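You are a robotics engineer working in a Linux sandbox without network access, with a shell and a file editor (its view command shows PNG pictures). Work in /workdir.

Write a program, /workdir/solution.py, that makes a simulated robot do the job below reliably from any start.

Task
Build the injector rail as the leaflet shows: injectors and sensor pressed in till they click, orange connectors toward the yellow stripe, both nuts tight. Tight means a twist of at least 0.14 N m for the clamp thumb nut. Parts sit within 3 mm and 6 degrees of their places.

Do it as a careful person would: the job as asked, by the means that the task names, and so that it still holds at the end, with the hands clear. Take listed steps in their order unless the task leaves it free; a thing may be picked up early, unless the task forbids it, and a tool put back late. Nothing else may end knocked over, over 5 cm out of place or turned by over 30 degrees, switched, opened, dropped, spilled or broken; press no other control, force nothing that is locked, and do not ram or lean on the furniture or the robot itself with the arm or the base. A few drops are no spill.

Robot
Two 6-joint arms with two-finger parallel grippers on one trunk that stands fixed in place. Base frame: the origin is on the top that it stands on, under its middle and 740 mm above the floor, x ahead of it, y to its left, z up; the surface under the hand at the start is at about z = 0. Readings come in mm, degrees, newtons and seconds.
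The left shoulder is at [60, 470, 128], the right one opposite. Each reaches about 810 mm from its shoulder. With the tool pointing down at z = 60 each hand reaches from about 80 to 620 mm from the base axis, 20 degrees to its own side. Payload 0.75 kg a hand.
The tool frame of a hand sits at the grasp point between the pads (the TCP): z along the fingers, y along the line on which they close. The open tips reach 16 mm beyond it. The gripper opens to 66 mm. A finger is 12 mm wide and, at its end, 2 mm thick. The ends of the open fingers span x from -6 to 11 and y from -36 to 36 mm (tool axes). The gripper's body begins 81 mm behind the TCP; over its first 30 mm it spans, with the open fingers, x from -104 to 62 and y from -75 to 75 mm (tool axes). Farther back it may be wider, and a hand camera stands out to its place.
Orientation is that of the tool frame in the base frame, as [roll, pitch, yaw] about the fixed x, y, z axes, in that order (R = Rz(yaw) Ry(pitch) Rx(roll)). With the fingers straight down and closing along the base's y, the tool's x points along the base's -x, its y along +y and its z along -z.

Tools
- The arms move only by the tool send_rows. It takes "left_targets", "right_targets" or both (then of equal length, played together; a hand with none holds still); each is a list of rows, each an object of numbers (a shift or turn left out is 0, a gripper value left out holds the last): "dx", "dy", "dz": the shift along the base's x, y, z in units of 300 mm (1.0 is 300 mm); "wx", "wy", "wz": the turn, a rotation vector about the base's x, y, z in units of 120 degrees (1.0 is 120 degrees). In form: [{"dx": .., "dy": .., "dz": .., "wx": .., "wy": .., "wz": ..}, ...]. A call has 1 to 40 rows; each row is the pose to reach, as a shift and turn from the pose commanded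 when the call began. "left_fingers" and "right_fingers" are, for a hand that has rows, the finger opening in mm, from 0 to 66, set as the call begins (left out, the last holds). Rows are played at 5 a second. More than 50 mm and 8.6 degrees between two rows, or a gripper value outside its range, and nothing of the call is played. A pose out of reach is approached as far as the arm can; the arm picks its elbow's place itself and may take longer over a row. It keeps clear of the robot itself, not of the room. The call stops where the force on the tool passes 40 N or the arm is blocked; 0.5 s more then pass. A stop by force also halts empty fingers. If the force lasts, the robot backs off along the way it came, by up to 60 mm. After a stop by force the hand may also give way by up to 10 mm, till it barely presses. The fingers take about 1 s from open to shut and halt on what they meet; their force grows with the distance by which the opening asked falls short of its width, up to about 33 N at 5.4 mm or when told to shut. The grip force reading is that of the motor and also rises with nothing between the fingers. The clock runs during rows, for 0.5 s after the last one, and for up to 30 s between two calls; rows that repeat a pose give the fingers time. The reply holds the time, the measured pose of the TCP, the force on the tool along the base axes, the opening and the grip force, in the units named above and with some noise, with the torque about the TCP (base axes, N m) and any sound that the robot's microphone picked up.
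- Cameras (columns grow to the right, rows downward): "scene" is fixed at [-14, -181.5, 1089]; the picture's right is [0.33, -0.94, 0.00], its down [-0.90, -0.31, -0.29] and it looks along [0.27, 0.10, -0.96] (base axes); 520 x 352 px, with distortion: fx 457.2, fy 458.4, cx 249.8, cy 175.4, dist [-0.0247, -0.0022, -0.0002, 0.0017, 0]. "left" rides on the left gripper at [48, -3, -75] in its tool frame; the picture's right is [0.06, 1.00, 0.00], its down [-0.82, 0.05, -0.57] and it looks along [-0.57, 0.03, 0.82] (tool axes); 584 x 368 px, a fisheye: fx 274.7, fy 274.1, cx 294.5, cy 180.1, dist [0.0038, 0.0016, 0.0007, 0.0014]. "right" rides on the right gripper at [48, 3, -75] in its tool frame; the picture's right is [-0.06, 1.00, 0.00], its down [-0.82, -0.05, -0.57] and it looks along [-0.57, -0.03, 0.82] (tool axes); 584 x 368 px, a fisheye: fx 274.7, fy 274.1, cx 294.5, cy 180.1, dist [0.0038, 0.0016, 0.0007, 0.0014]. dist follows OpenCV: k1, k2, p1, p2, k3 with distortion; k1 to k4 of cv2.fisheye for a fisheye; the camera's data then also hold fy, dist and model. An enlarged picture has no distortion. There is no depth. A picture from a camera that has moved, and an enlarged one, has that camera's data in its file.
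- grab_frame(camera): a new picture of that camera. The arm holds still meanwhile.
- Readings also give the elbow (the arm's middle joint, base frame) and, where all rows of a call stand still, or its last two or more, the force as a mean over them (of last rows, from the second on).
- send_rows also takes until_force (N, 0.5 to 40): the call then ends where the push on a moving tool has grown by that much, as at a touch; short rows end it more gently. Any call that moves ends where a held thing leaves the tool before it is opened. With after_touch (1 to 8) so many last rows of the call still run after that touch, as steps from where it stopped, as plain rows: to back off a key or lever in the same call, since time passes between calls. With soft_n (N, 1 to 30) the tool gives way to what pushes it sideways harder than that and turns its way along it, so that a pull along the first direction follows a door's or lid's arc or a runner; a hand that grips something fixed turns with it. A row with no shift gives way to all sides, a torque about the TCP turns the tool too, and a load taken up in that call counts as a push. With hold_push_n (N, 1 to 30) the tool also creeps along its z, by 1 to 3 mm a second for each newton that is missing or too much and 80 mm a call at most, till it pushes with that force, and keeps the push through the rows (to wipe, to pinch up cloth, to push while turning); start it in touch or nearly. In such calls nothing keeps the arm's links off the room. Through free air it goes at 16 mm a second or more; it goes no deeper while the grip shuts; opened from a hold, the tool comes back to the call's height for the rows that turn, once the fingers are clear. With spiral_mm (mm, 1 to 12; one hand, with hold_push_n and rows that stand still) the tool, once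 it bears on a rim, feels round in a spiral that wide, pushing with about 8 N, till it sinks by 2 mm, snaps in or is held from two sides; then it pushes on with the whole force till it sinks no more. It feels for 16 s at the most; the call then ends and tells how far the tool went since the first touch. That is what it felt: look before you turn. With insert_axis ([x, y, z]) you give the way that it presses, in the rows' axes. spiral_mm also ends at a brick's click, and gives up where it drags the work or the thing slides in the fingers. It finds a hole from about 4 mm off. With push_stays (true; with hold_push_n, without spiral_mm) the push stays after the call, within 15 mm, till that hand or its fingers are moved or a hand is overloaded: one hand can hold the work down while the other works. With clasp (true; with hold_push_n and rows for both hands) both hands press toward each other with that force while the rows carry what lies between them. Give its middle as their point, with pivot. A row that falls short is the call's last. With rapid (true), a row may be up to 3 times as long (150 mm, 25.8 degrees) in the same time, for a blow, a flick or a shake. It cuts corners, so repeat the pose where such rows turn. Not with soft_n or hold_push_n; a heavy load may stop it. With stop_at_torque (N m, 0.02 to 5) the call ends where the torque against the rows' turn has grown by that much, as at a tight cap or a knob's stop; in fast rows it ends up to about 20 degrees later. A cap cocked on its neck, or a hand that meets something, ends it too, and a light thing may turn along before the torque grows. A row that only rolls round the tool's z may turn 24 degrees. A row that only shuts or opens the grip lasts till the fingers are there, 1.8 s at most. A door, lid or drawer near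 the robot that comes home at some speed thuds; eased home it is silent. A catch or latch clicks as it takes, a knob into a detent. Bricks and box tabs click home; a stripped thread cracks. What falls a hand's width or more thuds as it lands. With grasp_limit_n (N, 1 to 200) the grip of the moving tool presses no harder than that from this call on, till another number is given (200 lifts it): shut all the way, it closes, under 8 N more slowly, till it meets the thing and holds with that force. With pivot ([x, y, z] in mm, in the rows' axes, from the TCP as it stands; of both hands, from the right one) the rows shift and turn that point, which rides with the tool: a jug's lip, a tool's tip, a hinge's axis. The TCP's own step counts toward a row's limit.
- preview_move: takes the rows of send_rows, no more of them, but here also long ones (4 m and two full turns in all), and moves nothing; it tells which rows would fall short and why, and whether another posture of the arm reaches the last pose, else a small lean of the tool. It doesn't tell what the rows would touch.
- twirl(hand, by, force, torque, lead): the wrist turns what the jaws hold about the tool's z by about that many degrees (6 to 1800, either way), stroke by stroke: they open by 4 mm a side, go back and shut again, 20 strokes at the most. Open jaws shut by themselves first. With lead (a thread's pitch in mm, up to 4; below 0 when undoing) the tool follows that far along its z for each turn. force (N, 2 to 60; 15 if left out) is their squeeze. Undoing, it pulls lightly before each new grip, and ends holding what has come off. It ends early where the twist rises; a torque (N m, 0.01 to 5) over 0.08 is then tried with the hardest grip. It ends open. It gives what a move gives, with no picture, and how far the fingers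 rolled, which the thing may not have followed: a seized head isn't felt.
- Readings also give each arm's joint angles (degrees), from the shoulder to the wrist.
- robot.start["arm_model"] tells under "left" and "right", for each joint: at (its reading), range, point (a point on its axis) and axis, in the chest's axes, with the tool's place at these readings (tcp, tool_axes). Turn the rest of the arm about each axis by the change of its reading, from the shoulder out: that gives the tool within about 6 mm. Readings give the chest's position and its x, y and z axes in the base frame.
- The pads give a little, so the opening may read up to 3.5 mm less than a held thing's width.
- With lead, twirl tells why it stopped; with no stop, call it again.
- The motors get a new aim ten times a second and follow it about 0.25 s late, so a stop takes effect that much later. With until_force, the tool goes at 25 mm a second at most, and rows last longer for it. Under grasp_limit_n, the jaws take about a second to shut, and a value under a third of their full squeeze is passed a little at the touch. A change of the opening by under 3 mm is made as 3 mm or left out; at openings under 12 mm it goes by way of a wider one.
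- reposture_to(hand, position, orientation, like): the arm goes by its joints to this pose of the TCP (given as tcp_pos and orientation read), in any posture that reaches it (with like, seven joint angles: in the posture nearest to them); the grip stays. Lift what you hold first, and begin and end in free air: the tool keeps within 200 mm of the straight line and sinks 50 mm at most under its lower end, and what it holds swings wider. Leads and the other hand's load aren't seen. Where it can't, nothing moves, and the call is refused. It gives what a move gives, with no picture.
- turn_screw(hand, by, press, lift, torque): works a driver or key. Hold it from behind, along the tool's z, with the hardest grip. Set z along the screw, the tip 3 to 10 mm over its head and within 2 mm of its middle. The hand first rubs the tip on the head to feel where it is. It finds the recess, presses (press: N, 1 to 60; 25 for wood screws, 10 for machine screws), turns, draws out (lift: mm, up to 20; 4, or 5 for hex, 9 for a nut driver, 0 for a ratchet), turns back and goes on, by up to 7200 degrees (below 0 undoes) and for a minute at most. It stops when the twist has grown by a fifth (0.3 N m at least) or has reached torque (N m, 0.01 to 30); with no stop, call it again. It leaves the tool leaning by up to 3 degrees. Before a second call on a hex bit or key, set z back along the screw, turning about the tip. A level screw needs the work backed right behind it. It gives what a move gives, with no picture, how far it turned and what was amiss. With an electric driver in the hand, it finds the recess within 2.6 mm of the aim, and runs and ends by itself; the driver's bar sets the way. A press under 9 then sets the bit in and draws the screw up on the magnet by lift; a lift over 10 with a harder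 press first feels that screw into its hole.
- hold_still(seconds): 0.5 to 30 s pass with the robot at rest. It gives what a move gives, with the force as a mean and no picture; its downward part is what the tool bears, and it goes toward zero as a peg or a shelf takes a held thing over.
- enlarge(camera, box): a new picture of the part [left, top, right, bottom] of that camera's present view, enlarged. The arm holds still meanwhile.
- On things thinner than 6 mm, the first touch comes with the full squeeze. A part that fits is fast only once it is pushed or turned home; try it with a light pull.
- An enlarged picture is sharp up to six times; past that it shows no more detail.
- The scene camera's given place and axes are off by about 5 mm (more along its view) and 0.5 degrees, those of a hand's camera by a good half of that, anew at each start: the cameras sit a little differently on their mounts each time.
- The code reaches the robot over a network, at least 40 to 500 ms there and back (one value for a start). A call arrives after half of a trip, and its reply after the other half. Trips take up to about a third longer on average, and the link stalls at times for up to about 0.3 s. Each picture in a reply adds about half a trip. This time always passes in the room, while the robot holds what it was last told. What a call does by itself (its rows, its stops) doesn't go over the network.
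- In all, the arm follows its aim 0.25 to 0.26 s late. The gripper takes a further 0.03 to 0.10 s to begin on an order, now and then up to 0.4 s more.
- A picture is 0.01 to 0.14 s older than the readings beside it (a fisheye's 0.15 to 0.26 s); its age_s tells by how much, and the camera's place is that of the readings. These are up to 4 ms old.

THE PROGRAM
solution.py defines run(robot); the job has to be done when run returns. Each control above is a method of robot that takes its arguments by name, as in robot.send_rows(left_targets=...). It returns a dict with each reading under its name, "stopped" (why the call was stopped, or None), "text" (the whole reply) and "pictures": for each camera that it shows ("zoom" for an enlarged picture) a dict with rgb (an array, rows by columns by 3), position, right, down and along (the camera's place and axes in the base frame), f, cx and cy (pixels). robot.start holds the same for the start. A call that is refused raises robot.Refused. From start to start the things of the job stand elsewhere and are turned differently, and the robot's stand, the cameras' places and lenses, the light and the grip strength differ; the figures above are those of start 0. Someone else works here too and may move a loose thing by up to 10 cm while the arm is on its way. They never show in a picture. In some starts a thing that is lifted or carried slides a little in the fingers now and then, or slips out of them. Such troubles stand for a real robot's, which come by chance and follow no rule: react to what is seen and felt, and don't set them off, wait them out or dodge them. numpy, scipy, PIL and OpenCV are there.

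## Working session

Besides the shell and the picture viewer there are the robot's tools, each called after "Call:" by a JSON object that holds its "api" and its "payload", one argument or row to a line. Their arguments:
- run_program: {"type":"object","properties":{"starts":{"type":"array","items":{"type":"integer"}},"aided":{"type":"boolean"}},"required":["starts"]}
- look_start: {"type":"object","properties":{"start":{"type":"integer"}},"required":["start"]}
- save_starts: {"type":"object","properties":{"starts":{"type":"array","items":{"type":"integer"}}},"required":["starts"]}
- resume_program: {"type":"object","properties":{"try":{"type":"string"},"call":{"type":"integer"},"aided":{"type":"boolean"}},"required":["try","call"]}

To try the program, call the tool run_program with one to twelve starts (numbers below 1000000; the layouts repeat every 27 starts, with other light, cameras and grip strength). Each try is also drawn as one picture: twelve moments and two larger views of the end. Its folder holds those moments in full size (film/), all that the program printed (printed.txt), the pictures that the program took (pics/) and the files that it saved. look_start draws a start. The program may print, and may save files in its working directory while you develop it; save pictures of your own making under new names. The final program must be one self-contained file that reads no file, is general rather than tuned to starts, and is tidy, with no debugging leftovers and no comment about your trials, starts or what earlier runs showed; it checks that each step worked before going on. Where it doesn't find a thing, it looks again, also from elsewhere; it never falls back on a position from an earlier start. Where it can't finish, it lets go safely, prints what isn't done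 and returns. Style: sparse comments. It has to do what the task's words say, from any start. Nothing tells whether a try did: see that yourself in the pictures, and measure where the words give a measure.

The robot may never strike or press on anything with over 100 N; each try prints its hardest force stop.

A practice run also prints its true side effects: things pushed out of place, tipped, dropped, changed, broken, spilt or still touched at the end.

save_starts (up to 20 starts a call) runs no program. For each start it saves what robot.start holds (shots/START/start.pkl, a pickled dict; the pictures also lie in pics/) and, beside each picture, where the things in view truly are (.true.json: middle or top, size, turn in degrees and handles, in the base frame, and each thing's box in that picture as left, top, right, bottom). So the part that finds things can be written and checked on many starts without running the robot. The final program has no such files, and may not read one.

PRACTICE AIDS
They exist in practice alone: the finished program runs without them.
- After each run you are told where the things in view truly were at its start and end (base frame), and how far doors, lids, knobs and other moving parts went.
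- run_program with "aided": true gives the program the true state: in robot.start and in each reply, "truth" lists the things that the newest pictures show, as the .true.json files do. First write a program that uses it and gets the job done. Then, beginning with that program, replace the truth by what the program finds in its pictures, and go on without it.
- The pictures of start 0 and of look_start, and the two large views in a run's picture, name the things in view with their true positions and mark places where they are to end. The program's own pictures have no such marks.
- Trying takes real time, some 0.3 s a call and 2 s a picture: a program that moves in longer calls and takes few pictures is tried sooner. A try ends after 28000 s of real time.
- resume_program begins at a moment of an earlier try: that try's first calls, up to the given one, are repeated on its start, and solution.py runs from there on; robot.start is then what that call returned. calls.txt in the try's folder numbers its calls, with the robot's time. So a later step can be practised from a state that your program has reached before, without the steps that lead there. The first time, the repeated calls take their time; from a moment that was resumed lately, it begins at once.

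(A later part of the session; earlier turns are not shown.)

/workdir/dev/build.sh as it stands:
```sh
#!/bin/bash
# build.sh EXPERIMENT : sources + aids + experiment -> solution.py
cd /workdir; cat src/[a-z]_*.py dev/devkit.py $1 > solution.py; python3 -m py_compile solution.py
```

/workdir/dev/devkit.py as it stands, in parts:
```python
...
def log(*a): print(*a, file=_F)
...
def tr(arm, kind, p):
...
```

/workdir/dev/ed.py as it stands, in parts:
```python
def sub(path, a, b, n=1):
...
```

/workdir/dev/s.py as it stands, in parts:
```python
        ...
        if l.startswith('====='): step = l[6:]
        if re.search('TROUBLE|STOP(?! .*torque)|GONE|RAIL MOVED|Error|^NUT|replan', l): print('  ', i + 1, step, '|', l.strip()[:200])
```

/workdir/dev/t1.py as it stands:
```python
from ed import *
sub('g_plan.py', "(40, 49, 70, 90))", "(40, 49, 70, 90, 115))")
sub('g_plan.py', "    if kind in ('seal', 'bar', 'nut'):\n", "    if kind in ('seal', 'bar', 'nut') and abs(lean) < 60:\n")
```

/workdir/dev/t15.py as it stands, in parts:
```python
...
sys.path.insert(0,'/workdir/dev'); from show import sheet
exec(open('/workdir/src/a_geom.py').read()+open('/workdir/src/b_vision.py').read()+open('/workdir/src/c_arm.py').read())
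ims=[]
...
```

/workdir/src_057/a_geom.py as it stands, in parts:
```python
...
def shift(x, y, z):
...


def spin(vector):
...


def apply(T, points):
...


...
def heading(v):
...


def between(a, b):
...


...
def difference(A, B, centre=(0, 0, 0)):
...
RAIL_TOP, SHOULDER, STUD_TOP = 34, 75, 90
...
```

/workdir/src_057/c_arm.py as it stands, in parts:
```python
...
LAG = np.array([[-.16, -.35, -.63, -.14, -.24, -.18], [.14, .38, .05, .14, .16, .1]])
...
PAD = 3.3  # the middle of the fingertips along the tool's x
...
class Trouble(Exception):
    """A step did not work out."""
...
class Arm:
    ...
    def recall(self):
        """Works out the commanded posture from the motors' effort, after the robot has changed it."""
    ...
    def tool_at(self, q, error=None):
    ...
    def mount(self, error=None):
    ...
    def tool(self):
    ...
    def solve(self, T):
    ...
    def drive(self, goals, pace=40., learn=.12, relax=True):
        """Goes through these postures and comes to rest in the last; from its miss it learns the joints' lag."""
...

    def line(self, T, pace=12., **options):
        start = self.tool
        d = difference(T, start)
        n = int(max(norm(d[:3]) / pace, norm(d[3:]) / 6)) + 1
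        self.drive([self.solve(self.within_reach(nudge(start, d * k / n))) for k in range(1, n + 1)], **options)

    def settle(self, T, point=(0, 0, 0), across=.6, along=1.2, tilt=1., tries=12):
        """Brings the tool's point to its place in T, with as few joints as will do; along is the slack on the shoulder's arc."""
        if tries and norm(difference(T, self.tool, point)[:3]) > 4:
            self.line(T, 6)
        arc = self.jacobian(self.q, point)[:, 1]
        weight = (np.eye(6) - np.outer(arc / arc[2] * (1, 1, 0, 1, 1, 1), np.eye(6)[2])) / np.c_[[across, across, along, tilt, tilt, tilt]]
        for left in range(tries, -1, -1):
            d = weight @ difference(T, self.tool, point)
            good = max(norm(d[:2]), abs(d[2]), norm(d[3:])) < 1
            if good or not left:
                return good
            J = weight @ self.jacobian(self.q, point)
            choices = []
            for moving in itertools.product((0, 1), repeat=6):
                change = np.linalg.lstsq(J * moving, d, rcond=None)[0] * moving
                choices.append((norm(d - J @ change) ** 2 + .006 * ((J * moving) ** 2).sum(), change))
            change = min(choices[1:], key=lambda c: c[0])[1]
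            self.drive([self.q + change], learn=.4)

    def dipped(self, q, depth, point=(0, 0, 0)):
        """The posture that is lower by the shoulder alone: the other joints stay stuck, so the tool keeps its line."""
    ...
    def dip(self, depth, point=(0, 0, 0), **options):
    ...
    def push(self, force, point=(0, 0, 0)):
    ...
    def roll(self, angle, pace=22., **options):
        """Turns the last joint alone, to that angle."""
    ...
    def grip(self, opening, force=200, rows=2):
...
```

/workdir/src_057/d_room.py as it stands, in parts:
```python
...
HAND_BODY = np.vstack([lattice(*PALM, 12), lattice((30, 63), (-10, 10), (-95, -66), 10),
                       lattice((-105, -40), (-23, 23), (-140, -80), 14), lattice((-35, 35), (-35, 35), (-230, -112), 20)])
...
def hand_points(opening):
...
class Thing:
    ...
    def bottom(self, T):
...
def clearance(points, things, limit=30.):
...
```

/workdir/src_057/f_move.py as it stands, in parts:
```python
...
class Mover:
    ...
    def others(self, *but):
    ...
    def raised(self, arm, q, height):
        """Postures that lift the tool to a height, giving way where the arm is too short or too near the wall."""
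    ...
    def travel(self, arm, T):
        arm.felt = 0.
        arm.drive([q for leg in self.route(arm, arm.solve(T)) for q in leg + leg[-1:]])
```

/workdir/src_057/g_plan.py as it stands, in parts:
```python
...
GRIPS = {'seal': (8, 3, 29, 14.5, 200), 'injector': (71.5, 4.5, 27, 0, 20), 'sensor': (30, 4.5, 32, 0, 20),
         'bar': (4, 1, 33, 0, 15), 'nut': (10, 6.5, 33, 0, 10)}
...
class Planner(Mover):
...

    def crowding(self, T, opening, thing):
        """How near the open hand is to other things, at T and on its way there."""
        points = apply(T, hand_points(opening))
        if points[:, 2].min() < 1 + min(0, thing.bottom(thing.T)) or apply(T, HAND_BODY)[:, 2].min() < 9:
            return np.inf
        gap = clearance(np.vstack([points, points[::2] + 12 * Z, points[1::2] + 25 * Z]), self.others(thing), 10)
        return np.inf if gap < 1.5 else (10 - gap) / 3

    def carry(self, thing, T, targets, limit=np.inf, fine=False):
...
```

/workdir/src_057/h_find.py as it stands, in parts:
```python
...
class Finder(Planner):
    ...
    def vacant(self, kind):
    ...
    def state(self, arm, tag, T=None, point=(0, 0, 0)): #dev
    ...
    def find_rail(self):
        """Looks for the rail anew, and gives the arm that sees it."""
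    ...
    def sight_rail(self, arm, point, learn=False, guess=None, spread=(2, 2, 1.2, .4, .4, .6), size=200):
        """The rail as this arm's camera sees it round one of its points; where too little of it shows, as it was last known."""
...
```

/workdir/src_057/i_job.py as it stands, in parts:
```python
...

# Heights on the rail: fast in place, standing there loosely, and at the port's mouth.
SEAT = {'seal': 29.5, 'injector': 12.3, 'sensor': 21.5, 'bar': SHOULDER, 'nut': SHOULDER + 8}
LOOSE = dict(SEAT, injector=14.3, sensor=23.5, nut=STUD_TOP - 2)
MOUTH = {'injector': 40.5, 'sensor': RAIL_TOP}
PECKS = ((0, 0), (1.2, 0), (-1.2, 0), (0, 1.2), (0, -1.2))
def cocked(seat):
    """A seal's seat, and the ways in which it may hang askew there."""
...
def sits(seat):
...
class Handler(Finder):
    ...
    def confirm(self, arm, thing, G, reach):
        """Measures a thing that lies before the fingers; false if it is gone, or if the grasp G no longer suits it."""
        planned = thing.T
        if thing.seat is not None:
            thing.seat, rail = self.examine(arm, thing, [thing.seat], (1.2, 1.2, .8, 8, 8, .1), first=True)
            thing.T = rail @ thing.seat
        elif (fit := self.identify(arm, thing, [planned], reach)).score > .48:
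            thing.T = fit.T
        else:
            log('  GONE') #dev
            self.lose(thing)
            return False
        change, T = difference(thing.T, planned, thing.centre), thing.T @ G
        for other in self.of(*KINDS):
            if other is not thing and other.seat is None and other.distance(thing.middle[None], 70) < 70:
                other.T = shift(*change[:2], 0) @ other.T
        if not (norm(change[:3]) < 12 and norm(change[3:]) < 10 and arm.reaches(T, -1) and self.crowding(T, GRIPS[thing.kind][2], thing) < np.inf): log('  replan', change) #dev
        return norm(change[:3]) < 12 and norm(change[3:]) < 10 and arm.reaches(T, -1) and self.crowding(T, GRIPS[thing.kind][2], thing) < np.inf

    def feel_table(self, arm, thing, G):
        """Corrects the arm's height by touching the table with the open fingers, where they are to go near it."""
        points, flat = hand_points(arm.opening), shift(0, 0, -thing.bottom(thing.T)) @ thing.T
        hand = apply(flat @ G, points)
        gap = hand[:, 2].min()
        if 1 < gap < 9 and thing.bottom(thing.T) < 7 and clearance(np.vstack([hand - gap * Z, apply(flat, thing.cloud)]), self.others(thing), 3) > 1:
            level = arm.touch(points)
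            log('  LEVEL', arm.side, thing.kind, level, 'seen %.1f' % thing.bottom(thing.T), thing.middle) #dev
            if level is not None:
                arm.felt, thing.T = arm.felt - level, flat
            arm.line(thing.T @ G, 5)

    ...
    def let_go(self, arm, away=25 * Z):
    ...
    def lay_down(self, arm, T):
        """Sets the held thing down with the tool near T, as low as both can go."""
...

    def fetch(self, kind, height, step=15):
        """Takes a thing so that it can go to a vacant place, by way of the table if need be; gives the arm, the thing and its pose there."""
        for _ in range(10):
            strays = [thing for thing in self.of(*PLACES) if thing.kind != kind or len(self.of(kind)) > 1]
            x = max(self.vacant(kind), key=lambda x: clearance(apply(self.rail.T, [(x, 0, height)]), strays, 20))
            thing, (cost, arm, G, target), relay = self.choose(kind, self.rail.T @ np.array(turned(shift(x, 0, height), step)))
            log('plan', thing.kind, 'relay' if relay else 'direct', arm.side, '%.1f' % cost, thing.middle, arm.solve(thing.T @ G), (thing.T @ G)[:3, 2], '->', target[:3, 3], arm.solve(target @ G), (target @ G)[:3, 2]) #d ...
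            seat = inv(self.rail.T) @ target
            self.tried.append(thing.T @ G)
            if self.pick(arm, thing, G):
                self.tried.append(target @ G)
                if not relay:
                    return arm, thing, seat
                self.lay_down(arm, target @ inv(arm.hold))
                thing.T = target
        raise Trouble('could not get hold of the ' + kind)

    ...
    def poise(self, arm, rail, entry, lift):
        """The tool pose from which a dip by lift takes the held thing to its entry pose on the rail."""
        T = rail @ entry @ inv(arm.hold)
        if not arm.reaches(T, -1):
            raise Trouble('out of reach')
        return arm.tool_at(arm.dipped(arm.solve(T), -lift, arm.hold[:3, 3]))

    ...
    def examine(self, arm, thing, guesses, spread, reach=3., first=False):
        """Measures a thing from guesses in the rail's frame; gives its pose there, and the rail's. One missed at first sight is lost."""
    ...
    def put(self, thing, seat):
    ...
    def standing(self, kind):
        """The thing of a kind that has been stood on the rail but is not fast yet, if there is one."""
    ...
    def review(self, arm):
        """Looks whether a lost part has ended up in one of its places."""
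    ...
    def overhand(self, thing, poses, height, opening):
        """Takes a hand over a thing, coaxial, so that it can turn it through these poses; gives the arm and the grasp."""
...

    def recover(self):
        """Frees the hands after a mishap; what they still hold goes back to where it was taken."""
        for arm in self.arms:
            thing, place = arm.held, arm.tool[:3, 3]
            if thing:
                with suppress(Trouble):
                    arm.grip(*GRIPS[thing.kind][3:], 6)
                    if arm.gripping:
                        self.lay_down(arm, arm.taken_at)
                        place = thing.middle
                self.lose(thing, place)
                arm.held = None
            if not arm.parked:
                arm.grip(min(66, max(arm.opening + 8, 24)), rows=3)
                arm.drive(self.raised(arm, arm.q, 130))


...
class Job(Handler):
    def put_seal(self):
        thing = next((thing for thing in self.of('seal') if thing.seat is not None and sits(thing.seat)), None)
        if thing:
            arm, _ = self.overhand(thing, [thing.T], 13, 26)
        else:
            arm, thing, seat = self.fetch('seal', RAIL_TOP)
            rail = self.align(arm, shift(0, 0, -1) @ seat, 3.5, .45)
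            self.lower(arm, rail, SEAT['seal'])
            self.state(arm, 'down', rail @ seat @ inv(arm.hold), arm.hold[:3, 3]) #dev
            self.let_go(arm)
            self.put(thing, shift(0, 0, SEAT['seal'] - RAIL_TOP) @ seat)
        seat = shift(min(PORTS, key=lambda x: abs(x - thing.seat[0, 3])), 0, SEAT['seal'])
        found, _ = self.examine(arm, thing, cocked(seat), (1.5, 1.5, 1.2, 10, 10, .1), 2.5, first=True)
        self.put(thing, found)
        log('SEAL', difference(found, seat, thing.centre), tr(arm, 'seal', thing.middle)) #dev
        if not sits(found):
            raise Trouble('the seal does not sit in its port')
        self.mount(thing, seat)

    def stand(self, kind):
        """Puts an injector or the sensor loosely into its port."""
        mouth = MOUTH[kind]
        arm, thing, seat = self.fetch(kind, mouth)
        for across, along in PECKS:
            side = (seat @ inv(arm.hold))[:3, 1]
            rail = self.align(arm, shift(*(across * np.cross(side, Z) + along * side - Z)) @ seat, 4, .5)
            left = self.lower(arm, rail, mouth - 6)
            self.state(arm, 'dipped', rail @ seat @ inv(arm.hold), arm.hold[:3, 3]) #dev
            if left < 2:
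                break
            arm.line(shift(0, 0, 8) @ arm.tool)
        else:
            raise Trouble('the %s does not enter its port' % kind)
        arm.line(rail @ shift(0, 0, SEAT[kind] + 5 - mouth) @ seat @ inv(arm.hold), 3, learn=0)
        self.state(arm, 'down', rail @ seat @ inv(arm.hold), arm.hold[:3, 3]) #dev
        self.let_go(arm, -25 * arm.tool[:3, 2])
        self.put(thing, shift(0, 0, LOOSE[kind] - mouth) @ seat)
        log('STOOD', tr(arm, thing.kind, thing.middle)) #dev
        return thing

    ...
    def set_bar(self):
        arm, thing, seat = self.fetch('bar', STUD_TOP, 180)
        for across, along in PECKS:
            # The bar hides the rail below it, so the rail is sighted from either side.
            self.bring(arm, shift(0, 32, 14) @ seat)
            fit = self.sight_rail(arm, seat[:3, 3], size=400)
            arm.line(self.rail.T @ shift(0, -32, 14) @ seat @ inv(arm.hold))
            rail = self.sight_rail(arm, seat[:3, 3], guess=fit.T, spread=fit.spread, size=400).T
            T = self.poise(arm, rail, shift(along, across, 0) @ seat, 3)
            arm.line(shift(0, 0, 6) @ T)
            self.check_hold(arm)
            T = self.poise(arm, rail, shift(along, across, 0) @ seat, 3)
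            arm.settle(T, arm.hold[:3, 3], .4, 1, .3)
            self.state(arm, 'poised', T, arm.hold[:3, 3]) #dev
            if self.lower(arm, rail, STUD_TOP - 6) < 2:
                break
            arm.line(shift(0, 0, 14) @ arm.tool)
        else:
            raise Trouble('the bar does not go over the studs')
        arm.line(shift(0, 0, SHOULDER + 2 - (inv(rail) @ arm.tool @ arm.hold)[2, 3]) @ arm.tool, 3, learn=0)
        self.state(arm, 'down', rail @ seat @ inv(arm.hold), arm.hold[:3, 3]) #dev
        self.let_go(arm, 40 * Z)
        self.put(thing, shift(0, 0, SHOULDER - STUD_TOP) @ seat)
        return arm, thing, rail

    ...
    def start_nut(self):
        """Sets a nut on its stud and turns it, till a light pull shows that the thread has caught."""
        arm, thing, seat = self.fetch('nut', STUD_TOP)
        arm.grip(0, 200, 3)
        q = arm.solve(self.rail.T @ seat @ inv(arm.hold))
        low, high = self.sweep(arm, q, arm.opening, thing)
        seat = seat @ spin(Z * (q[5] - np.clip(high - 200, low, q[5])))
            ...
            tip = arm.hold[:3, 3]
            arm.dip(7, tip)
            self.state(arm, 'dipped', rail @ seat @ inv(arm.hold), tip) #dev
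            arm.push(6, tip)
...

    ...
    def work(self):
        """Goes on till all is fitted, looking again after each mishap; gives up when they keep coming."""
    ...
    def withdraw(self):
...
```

```bash
cd /workdir/dev; cat > e20.py <<'E'
from ed import *
# 1 pat
sub('i_job.py', '''        found, _ = self.examine(arm, thing, cocked(seat), (1.5, 1.5, 1.2, 10, 10, .1), 2.5, first=True)
        self.put(thing, found)
        log('SEAL', difference(found, seat, thing.centre), tr(arm, 'seal', thing.middle)) #dev
        if not sits(found):
            raise Trouble('the seal does not sit in its port')
        self.mount(thing, seat)
''', '''        for again in (False, True):
            found, _ = self.examine(arm, thing, cocked(seat), (1.5, 1.5, 1.2, 10, 10, .1), 2.5, first=True)
            self.put(thing, found)
            log('SEAL', difference(found, seat, thing.centre), tr(arm, 'seal', thing.middle)) #dev
            if again or not 6 < between(found[:3, 2], Z) < 38:
                break
            arm = self.pat(thing, seat)
        if not sits(found):
            raise Trouble('the seal does not sit in its port')
        self.mount(thing, seat)

    def pat(self, thing, seat):
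        """Presses a seal that hangs askew down flat with the fingertips; gives the arm."""
        arm, G = self.overhand(thing, [self.rail.T @ seat], 9.5, 13)
        T = self.sight_rail(arm, seat[:3, 3], learn=True).T @ seat @ G @ shift(-PAD, 0, 0)
        above = arm.tool_at(arm.dipped(arm.solve(T), -8))
        arm.settle(above)
        arm.dip(arm.tool[2, 3] - T[2, 3])
        self.state(arm, 'patted', T) #dev
        arm.line(shift(0, 0, 25) @ T)
        arm.grip(26, rows=3)
        return arm
''')
# 2 resync
sub('c_arm.py', '''    def line(self, T, pace=12., **options):''', '''    def arrive(self, goals):
        """Drives through free air; after a wide miss, the commanded posture is worked out anew."""
        self.drive(goals)
        if np.abs(self.q - goals[-1]).max() > 1.5:
            log('  RESYNC', self.q - goals[-1]) #dev
            self.lag = LAG.copy()
            self.recall()
            self.drive(goals[-1:])

    def line(self, T, pace=12., **options):''')
sub('f_move.py', 'arm.drive([q for leg in self.route', 'arm.arrive([q for leg in self.route')
sub('i_job.py', 'arm.drive(self.raised(arm, arm.q, 130))', 'arm.arrive(self.raised(arm, arm.q, 130))')
sub('i_job.py', 'if level is not None:', 'if level is not None and abs(level) < 9:')
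# 3 settle
sub('c_arm.py', '''        for left in range(tries, -1, -1):
            d = weight @ difference(T, self.tool, point)
            good = max(norm(d[:2]), abs(d[2]), norm(d[3:])) < 1
            if good or not left:
                return good
''', '''        misses, lag = [], self.lag
        while True:
            d = weight @ difference(T, self.tool, point)
            misses.append(max(norm(d[:2]), abs(d[2]), norm(d[3:])))
            if misses[-1] < 1 or len(misses) > tries:
                return misses[-1] < 1
            if len(misses) > 4 and min(misses[-4:]) > max(2, .9 * min(misses[:-4])):  # something is in the way
                log('  BLOCKED', np.array(misses), self.force) #dev
                self.lag = lag
                return False
''')
sub('i_job.py', '''        return arm.tool_at(arm.dipped(arm.solve(T), -lift, arm.hold[:3, 3]))''',
'''        q = arm.solve(T)
        return arm.tool_at(arm.dipped(q, -lift - max(0, 60 - q[2]) / 5, arm.hold[:3, 3]))''')
sub('i_job.py', '''"""The tool pose from which a dip by lift takes the held thing to its entry pose on the rail."""''',
 '''"""The tool pose from which a dip by lift, or more with a stretched arm, takes the held thing to its entry pose on the rail."""''')
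sub('i_job.py', '''            arm.dip(7, tip)
''', '''            arm.dip((inv(rail) @ arm.tool @ arm.hold)[2, 3] - STUD_TOP + 4, tip)
''')
# 4 recover
sub('i_job.py', '''                    if arm.gripping:
                        self.lay_down(arm, arm.taken_at)
                        place = thing.middle
''', '''                    if arm.gripping:
                        self.let_go(arm) if self.lodged(arm) else self.lay_down(arm, arm.taken_at)
                        place = thing.middle
''')
sub('i_job.py', '''    def recover(self):
        """Frees the hands after a mishap; what they still hold goes back to where it was taken."""''', '''    def lodged(self, arm):
        """Whether the held thing has already entered one of its places."""
        x, y, z = (inv(self.rail.T) @ arm.tool @ arm.hold)[:3, 3]
        return z < ENTRY[arm.held.kind] - 3 and any(np.hypot(x - place, y) < 3.5 for place in self.vacant(arm.held.kind))

    def recover(self):
        """Frees the hands after a mishap; what they still hold stays in its place or goes back to where it was taken."""''')
sub('i_job.py', '''# Heights on the rail: fast in place, standing there loosely, and at the port's mouth.''', '''# Heights on the rail: fast in place, standing there loosely, and about to enter.''')
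sub('i_job.py', '''MOUTH = {'injector': 40.5, 'sensor': RAIL_TOP}''', '''ENTRY = {'seal': RAIL_TOP, 'injector': 40.5, 'sensor': RAIL_TOP, 'bar': STUD_TOP, 'nut': STUD_TOP}''')
sub('i_job.py', 'mouth = MOUTH[kind]', 'mouth = ENTRY[kind]')
sub('i_job.py', '''    def fetch(self, kind, height, step=15):''', '''    def fetch(self, kind, step=15):''')
sub('i_job.py', '''        for _ in range(10):
            strays''', '''        height = ENTRY[kind]
        for _ in range(10):
            strays''')
sub('i_job.py', "self.fetch('seal', RAIL_TOP)", "self.fetch('seal')")
sub('i_job.py', "self.fetch(kind, mouth)", "self.fetch(kind)")
sub('i_job.py', "self.fetch('bar', STUD_TOP, 180)", "self.fetch('bar', 180)")
sub('i_job.py', "self.fetch('nut', STUD_TOP)", "self.fetch('nut')")
# 5 crowding
sub('g_plan.py', '''        points = apply(T, hand_points(opening))
        if points[:, 2].min() < 1 + min(0, thing.bottom(thing.T)) or apply(T, HAND_BODY)[:, 2].min() < 9:
            return np.inf
        gap = clearance(np.vstack([points, points[::2] + 12 * Z, points[1::2] + 25 * Z]), self.others(thing), 10)
        return np.inf if gap < 1.5 else (10 - gap) / 3
''', '''        points, floor = apply(T, hand_points(opening)), min(0, thing.bottom(thing.T))
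        if points[:, 2].min() < floor + 1 or apply(T, HAND_BODY)[:, 2].min() < floor + 9 - 4 * lenient:
            return np.inf
        gap = clearance(np.vstack([points, points[::2] + 12 * Z, points[1::2] + 25 * Z]), self.others(thing), 10)
        return np.inf if gap < 1.5 - lenient else (10 - gap) / 3
''')
sub('g_plan.py', 'def crowding(self, T, opening, thing):', 'def crowding(self, T, opening, thing, lenient=False):')
sub('i_job.py', 'self.crowding(T, GRIPS[thing.kind][2], thing) < np.inf', 'self.crowding(T, GRIPS[thing.kind][2], thing, True) < np.inf', 2)
# 6 stand
sub('i_job.py', '''        arm.line(rail @ shift(0, 0, SEAT[kind] + 5 - mouth) @ seat @ inv(arm.hold), 3, learn=0)
        self.state(arm, 'down', rail @ seat @ inv(arm.hold), arm.hold[:3, 3]) #dev
''', '''        T = rail @ shift(0, 0, SEAT[kind] + 5 - mouth) @ seat @ inv(arm.hold)
        arm.line(T, 3, learn=0)
        self.state(arm, 'down', rail @ seat @ inv(arm.hold), arm.hold[:3, 3]) #dev
        if norm(difference(T, arm.tool, arm.hold[:3, 3])[:2]) > 4.5:
            raise Trouble('the %s went beside its port' % kind)
''')
E
python3 e20.py; sed -i 's/TROUBLE|STOP/TROUBLE|RESYNC|BLOCKED|patted|STOP/' s.py; cd ..; bash dev/build.sh dev/x7.py; echo ok; grep -n "def play" -A3 src/c_arm.py | head; grep -h "heard" runs/057_start4/out.txt | cut -c1-220 | head -8
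```

```text
ok
113:    def play(self, path, opening=None, **options):
114-        """Commands joint postures as rows; false if they ended at the torque asked for."""
115-        for first in range(0, len(path), 40):
116-            start, rows = skeleton(self.aim)[2], []
  t478 push 29 [ 0.51  0.61 -1.12  0.15  0.14  0.1 ] F [ 0.2  1.1 23. ] open 7.6 30.9 heard: snap
  t590 push 33 [ 0.51  0.5  -1.5   0.08  0.07  0.1 ] F [ 2.2 -2.5 27.8] open 7.6 30.9 heard: snap
  t681 push 29 [ 0.1   0.51 -1.63  0.19  0.22  0.11] F [ 1.  -2.7 21.5] open 7.6 31.3 heard: snap
  t832 push 33 [ 0.08  0.   -2.54  0.31 -0.09 -0.11] F [-0.3  0.7 21.1] open 7.6 31.3 heard: snap
  t949 push 25 [ 0.01  0.5  -1.61  0.1  -0.02 -0.1 ] F [ 5.5 -7.8 22.3] open 10.6 31.0 heard: snap
```

```bash
cd /workdir; cat > dev/x13.py <<'E'
def run(robot):
    J = Job(robot)
    full = J.undone
    J.undone = lambda: [k for k in full() if k == 'seal']
    try:
        J.work()
        for _ in range(4):
            try:
                J.recover(); J.review(J.find_rail())
                thing = J.standing('injector') or J.stand('injector')
                x = thing.seat[0, 3]; seat = shift(x, 0, SEAT['injector']) @ spin(Z * 180)
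                arm, G = J.overhand(thing, [thing.T, J.rail.T @ seat], 65, 22)
                guesses = [shift(0, 0, up) @ thing.seat @ spin(Z * a) for up in (0, 8) for a in (0, -30, 30)]
                stood, rail = J.examine(arm, thing, guesses, (1.2, 1.2, 2, 2, 2, 8), 4, first=True)
                break
            except Trouble as e:
                log('TROUBLE', e)
        def see(tag):
            r = robot.grab_frame(camera=arm.side)
            log('SEE', repr((tag, [(t['name'][9:13], t['centre'], t['yaw'], t.get('tilt')) for t in r['truth'] if t['name'] in ('injector seal', 'injector rail body')])))
        top = apply(stood, Z * 65)
        T = rail @ shift(*top - Z * 65) @ spin(Z * heading(stood[:3, 0])) @ G
        see('begin'); arm.line(T, 5); arm.settle(T, across=.5); see('over')
        a0 = arm.q[5]; a1 = a0 + arm.solve(rail @ seat @ G)[5] - arm.solve(T)[5]
        for k in range(12):
            arm.grip(0, 200, 5); see('grip')
            if k == 0:
                arm.settle(rail @ shift(x, 0, stood[2, 3]) @ spin(Z * heading(stood[:3, 0])) @ G, across=.6, tries=4); arm.push(5); see('right')
            robot.hold_still(seconds=4); see('held')
            arm.roll(a1, 12); see('roll')
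            arm.roll(a0, 12); see('roll')
            arm.grip(22, rows=3); see('open')
            robot.hold_still(seconds=4); see('free')
        arm.grip(0, 200, 5); arm.roll(a1, 12); see('roll')
        for k in range(12):
            arm.grip(0, 200, 5); see('grip2')
            with suppress(Stopped):
                for f in (8, 14, 20, 25, 29, 33):
                    arm.push(f)
            see('push'); log(arm.heard)
            robot.hold_still(seconds=4); see('pressed')
            arm.push(0); see('ease')
            arm.grip(22, rows=3); see('open2')
        log('DONE')
    except Exception:
        import traceback; log(traceback.format_exc())
    J.withdraw()
E
bash dev/build.sh dev/x13.py
```

```text
(no output)
```

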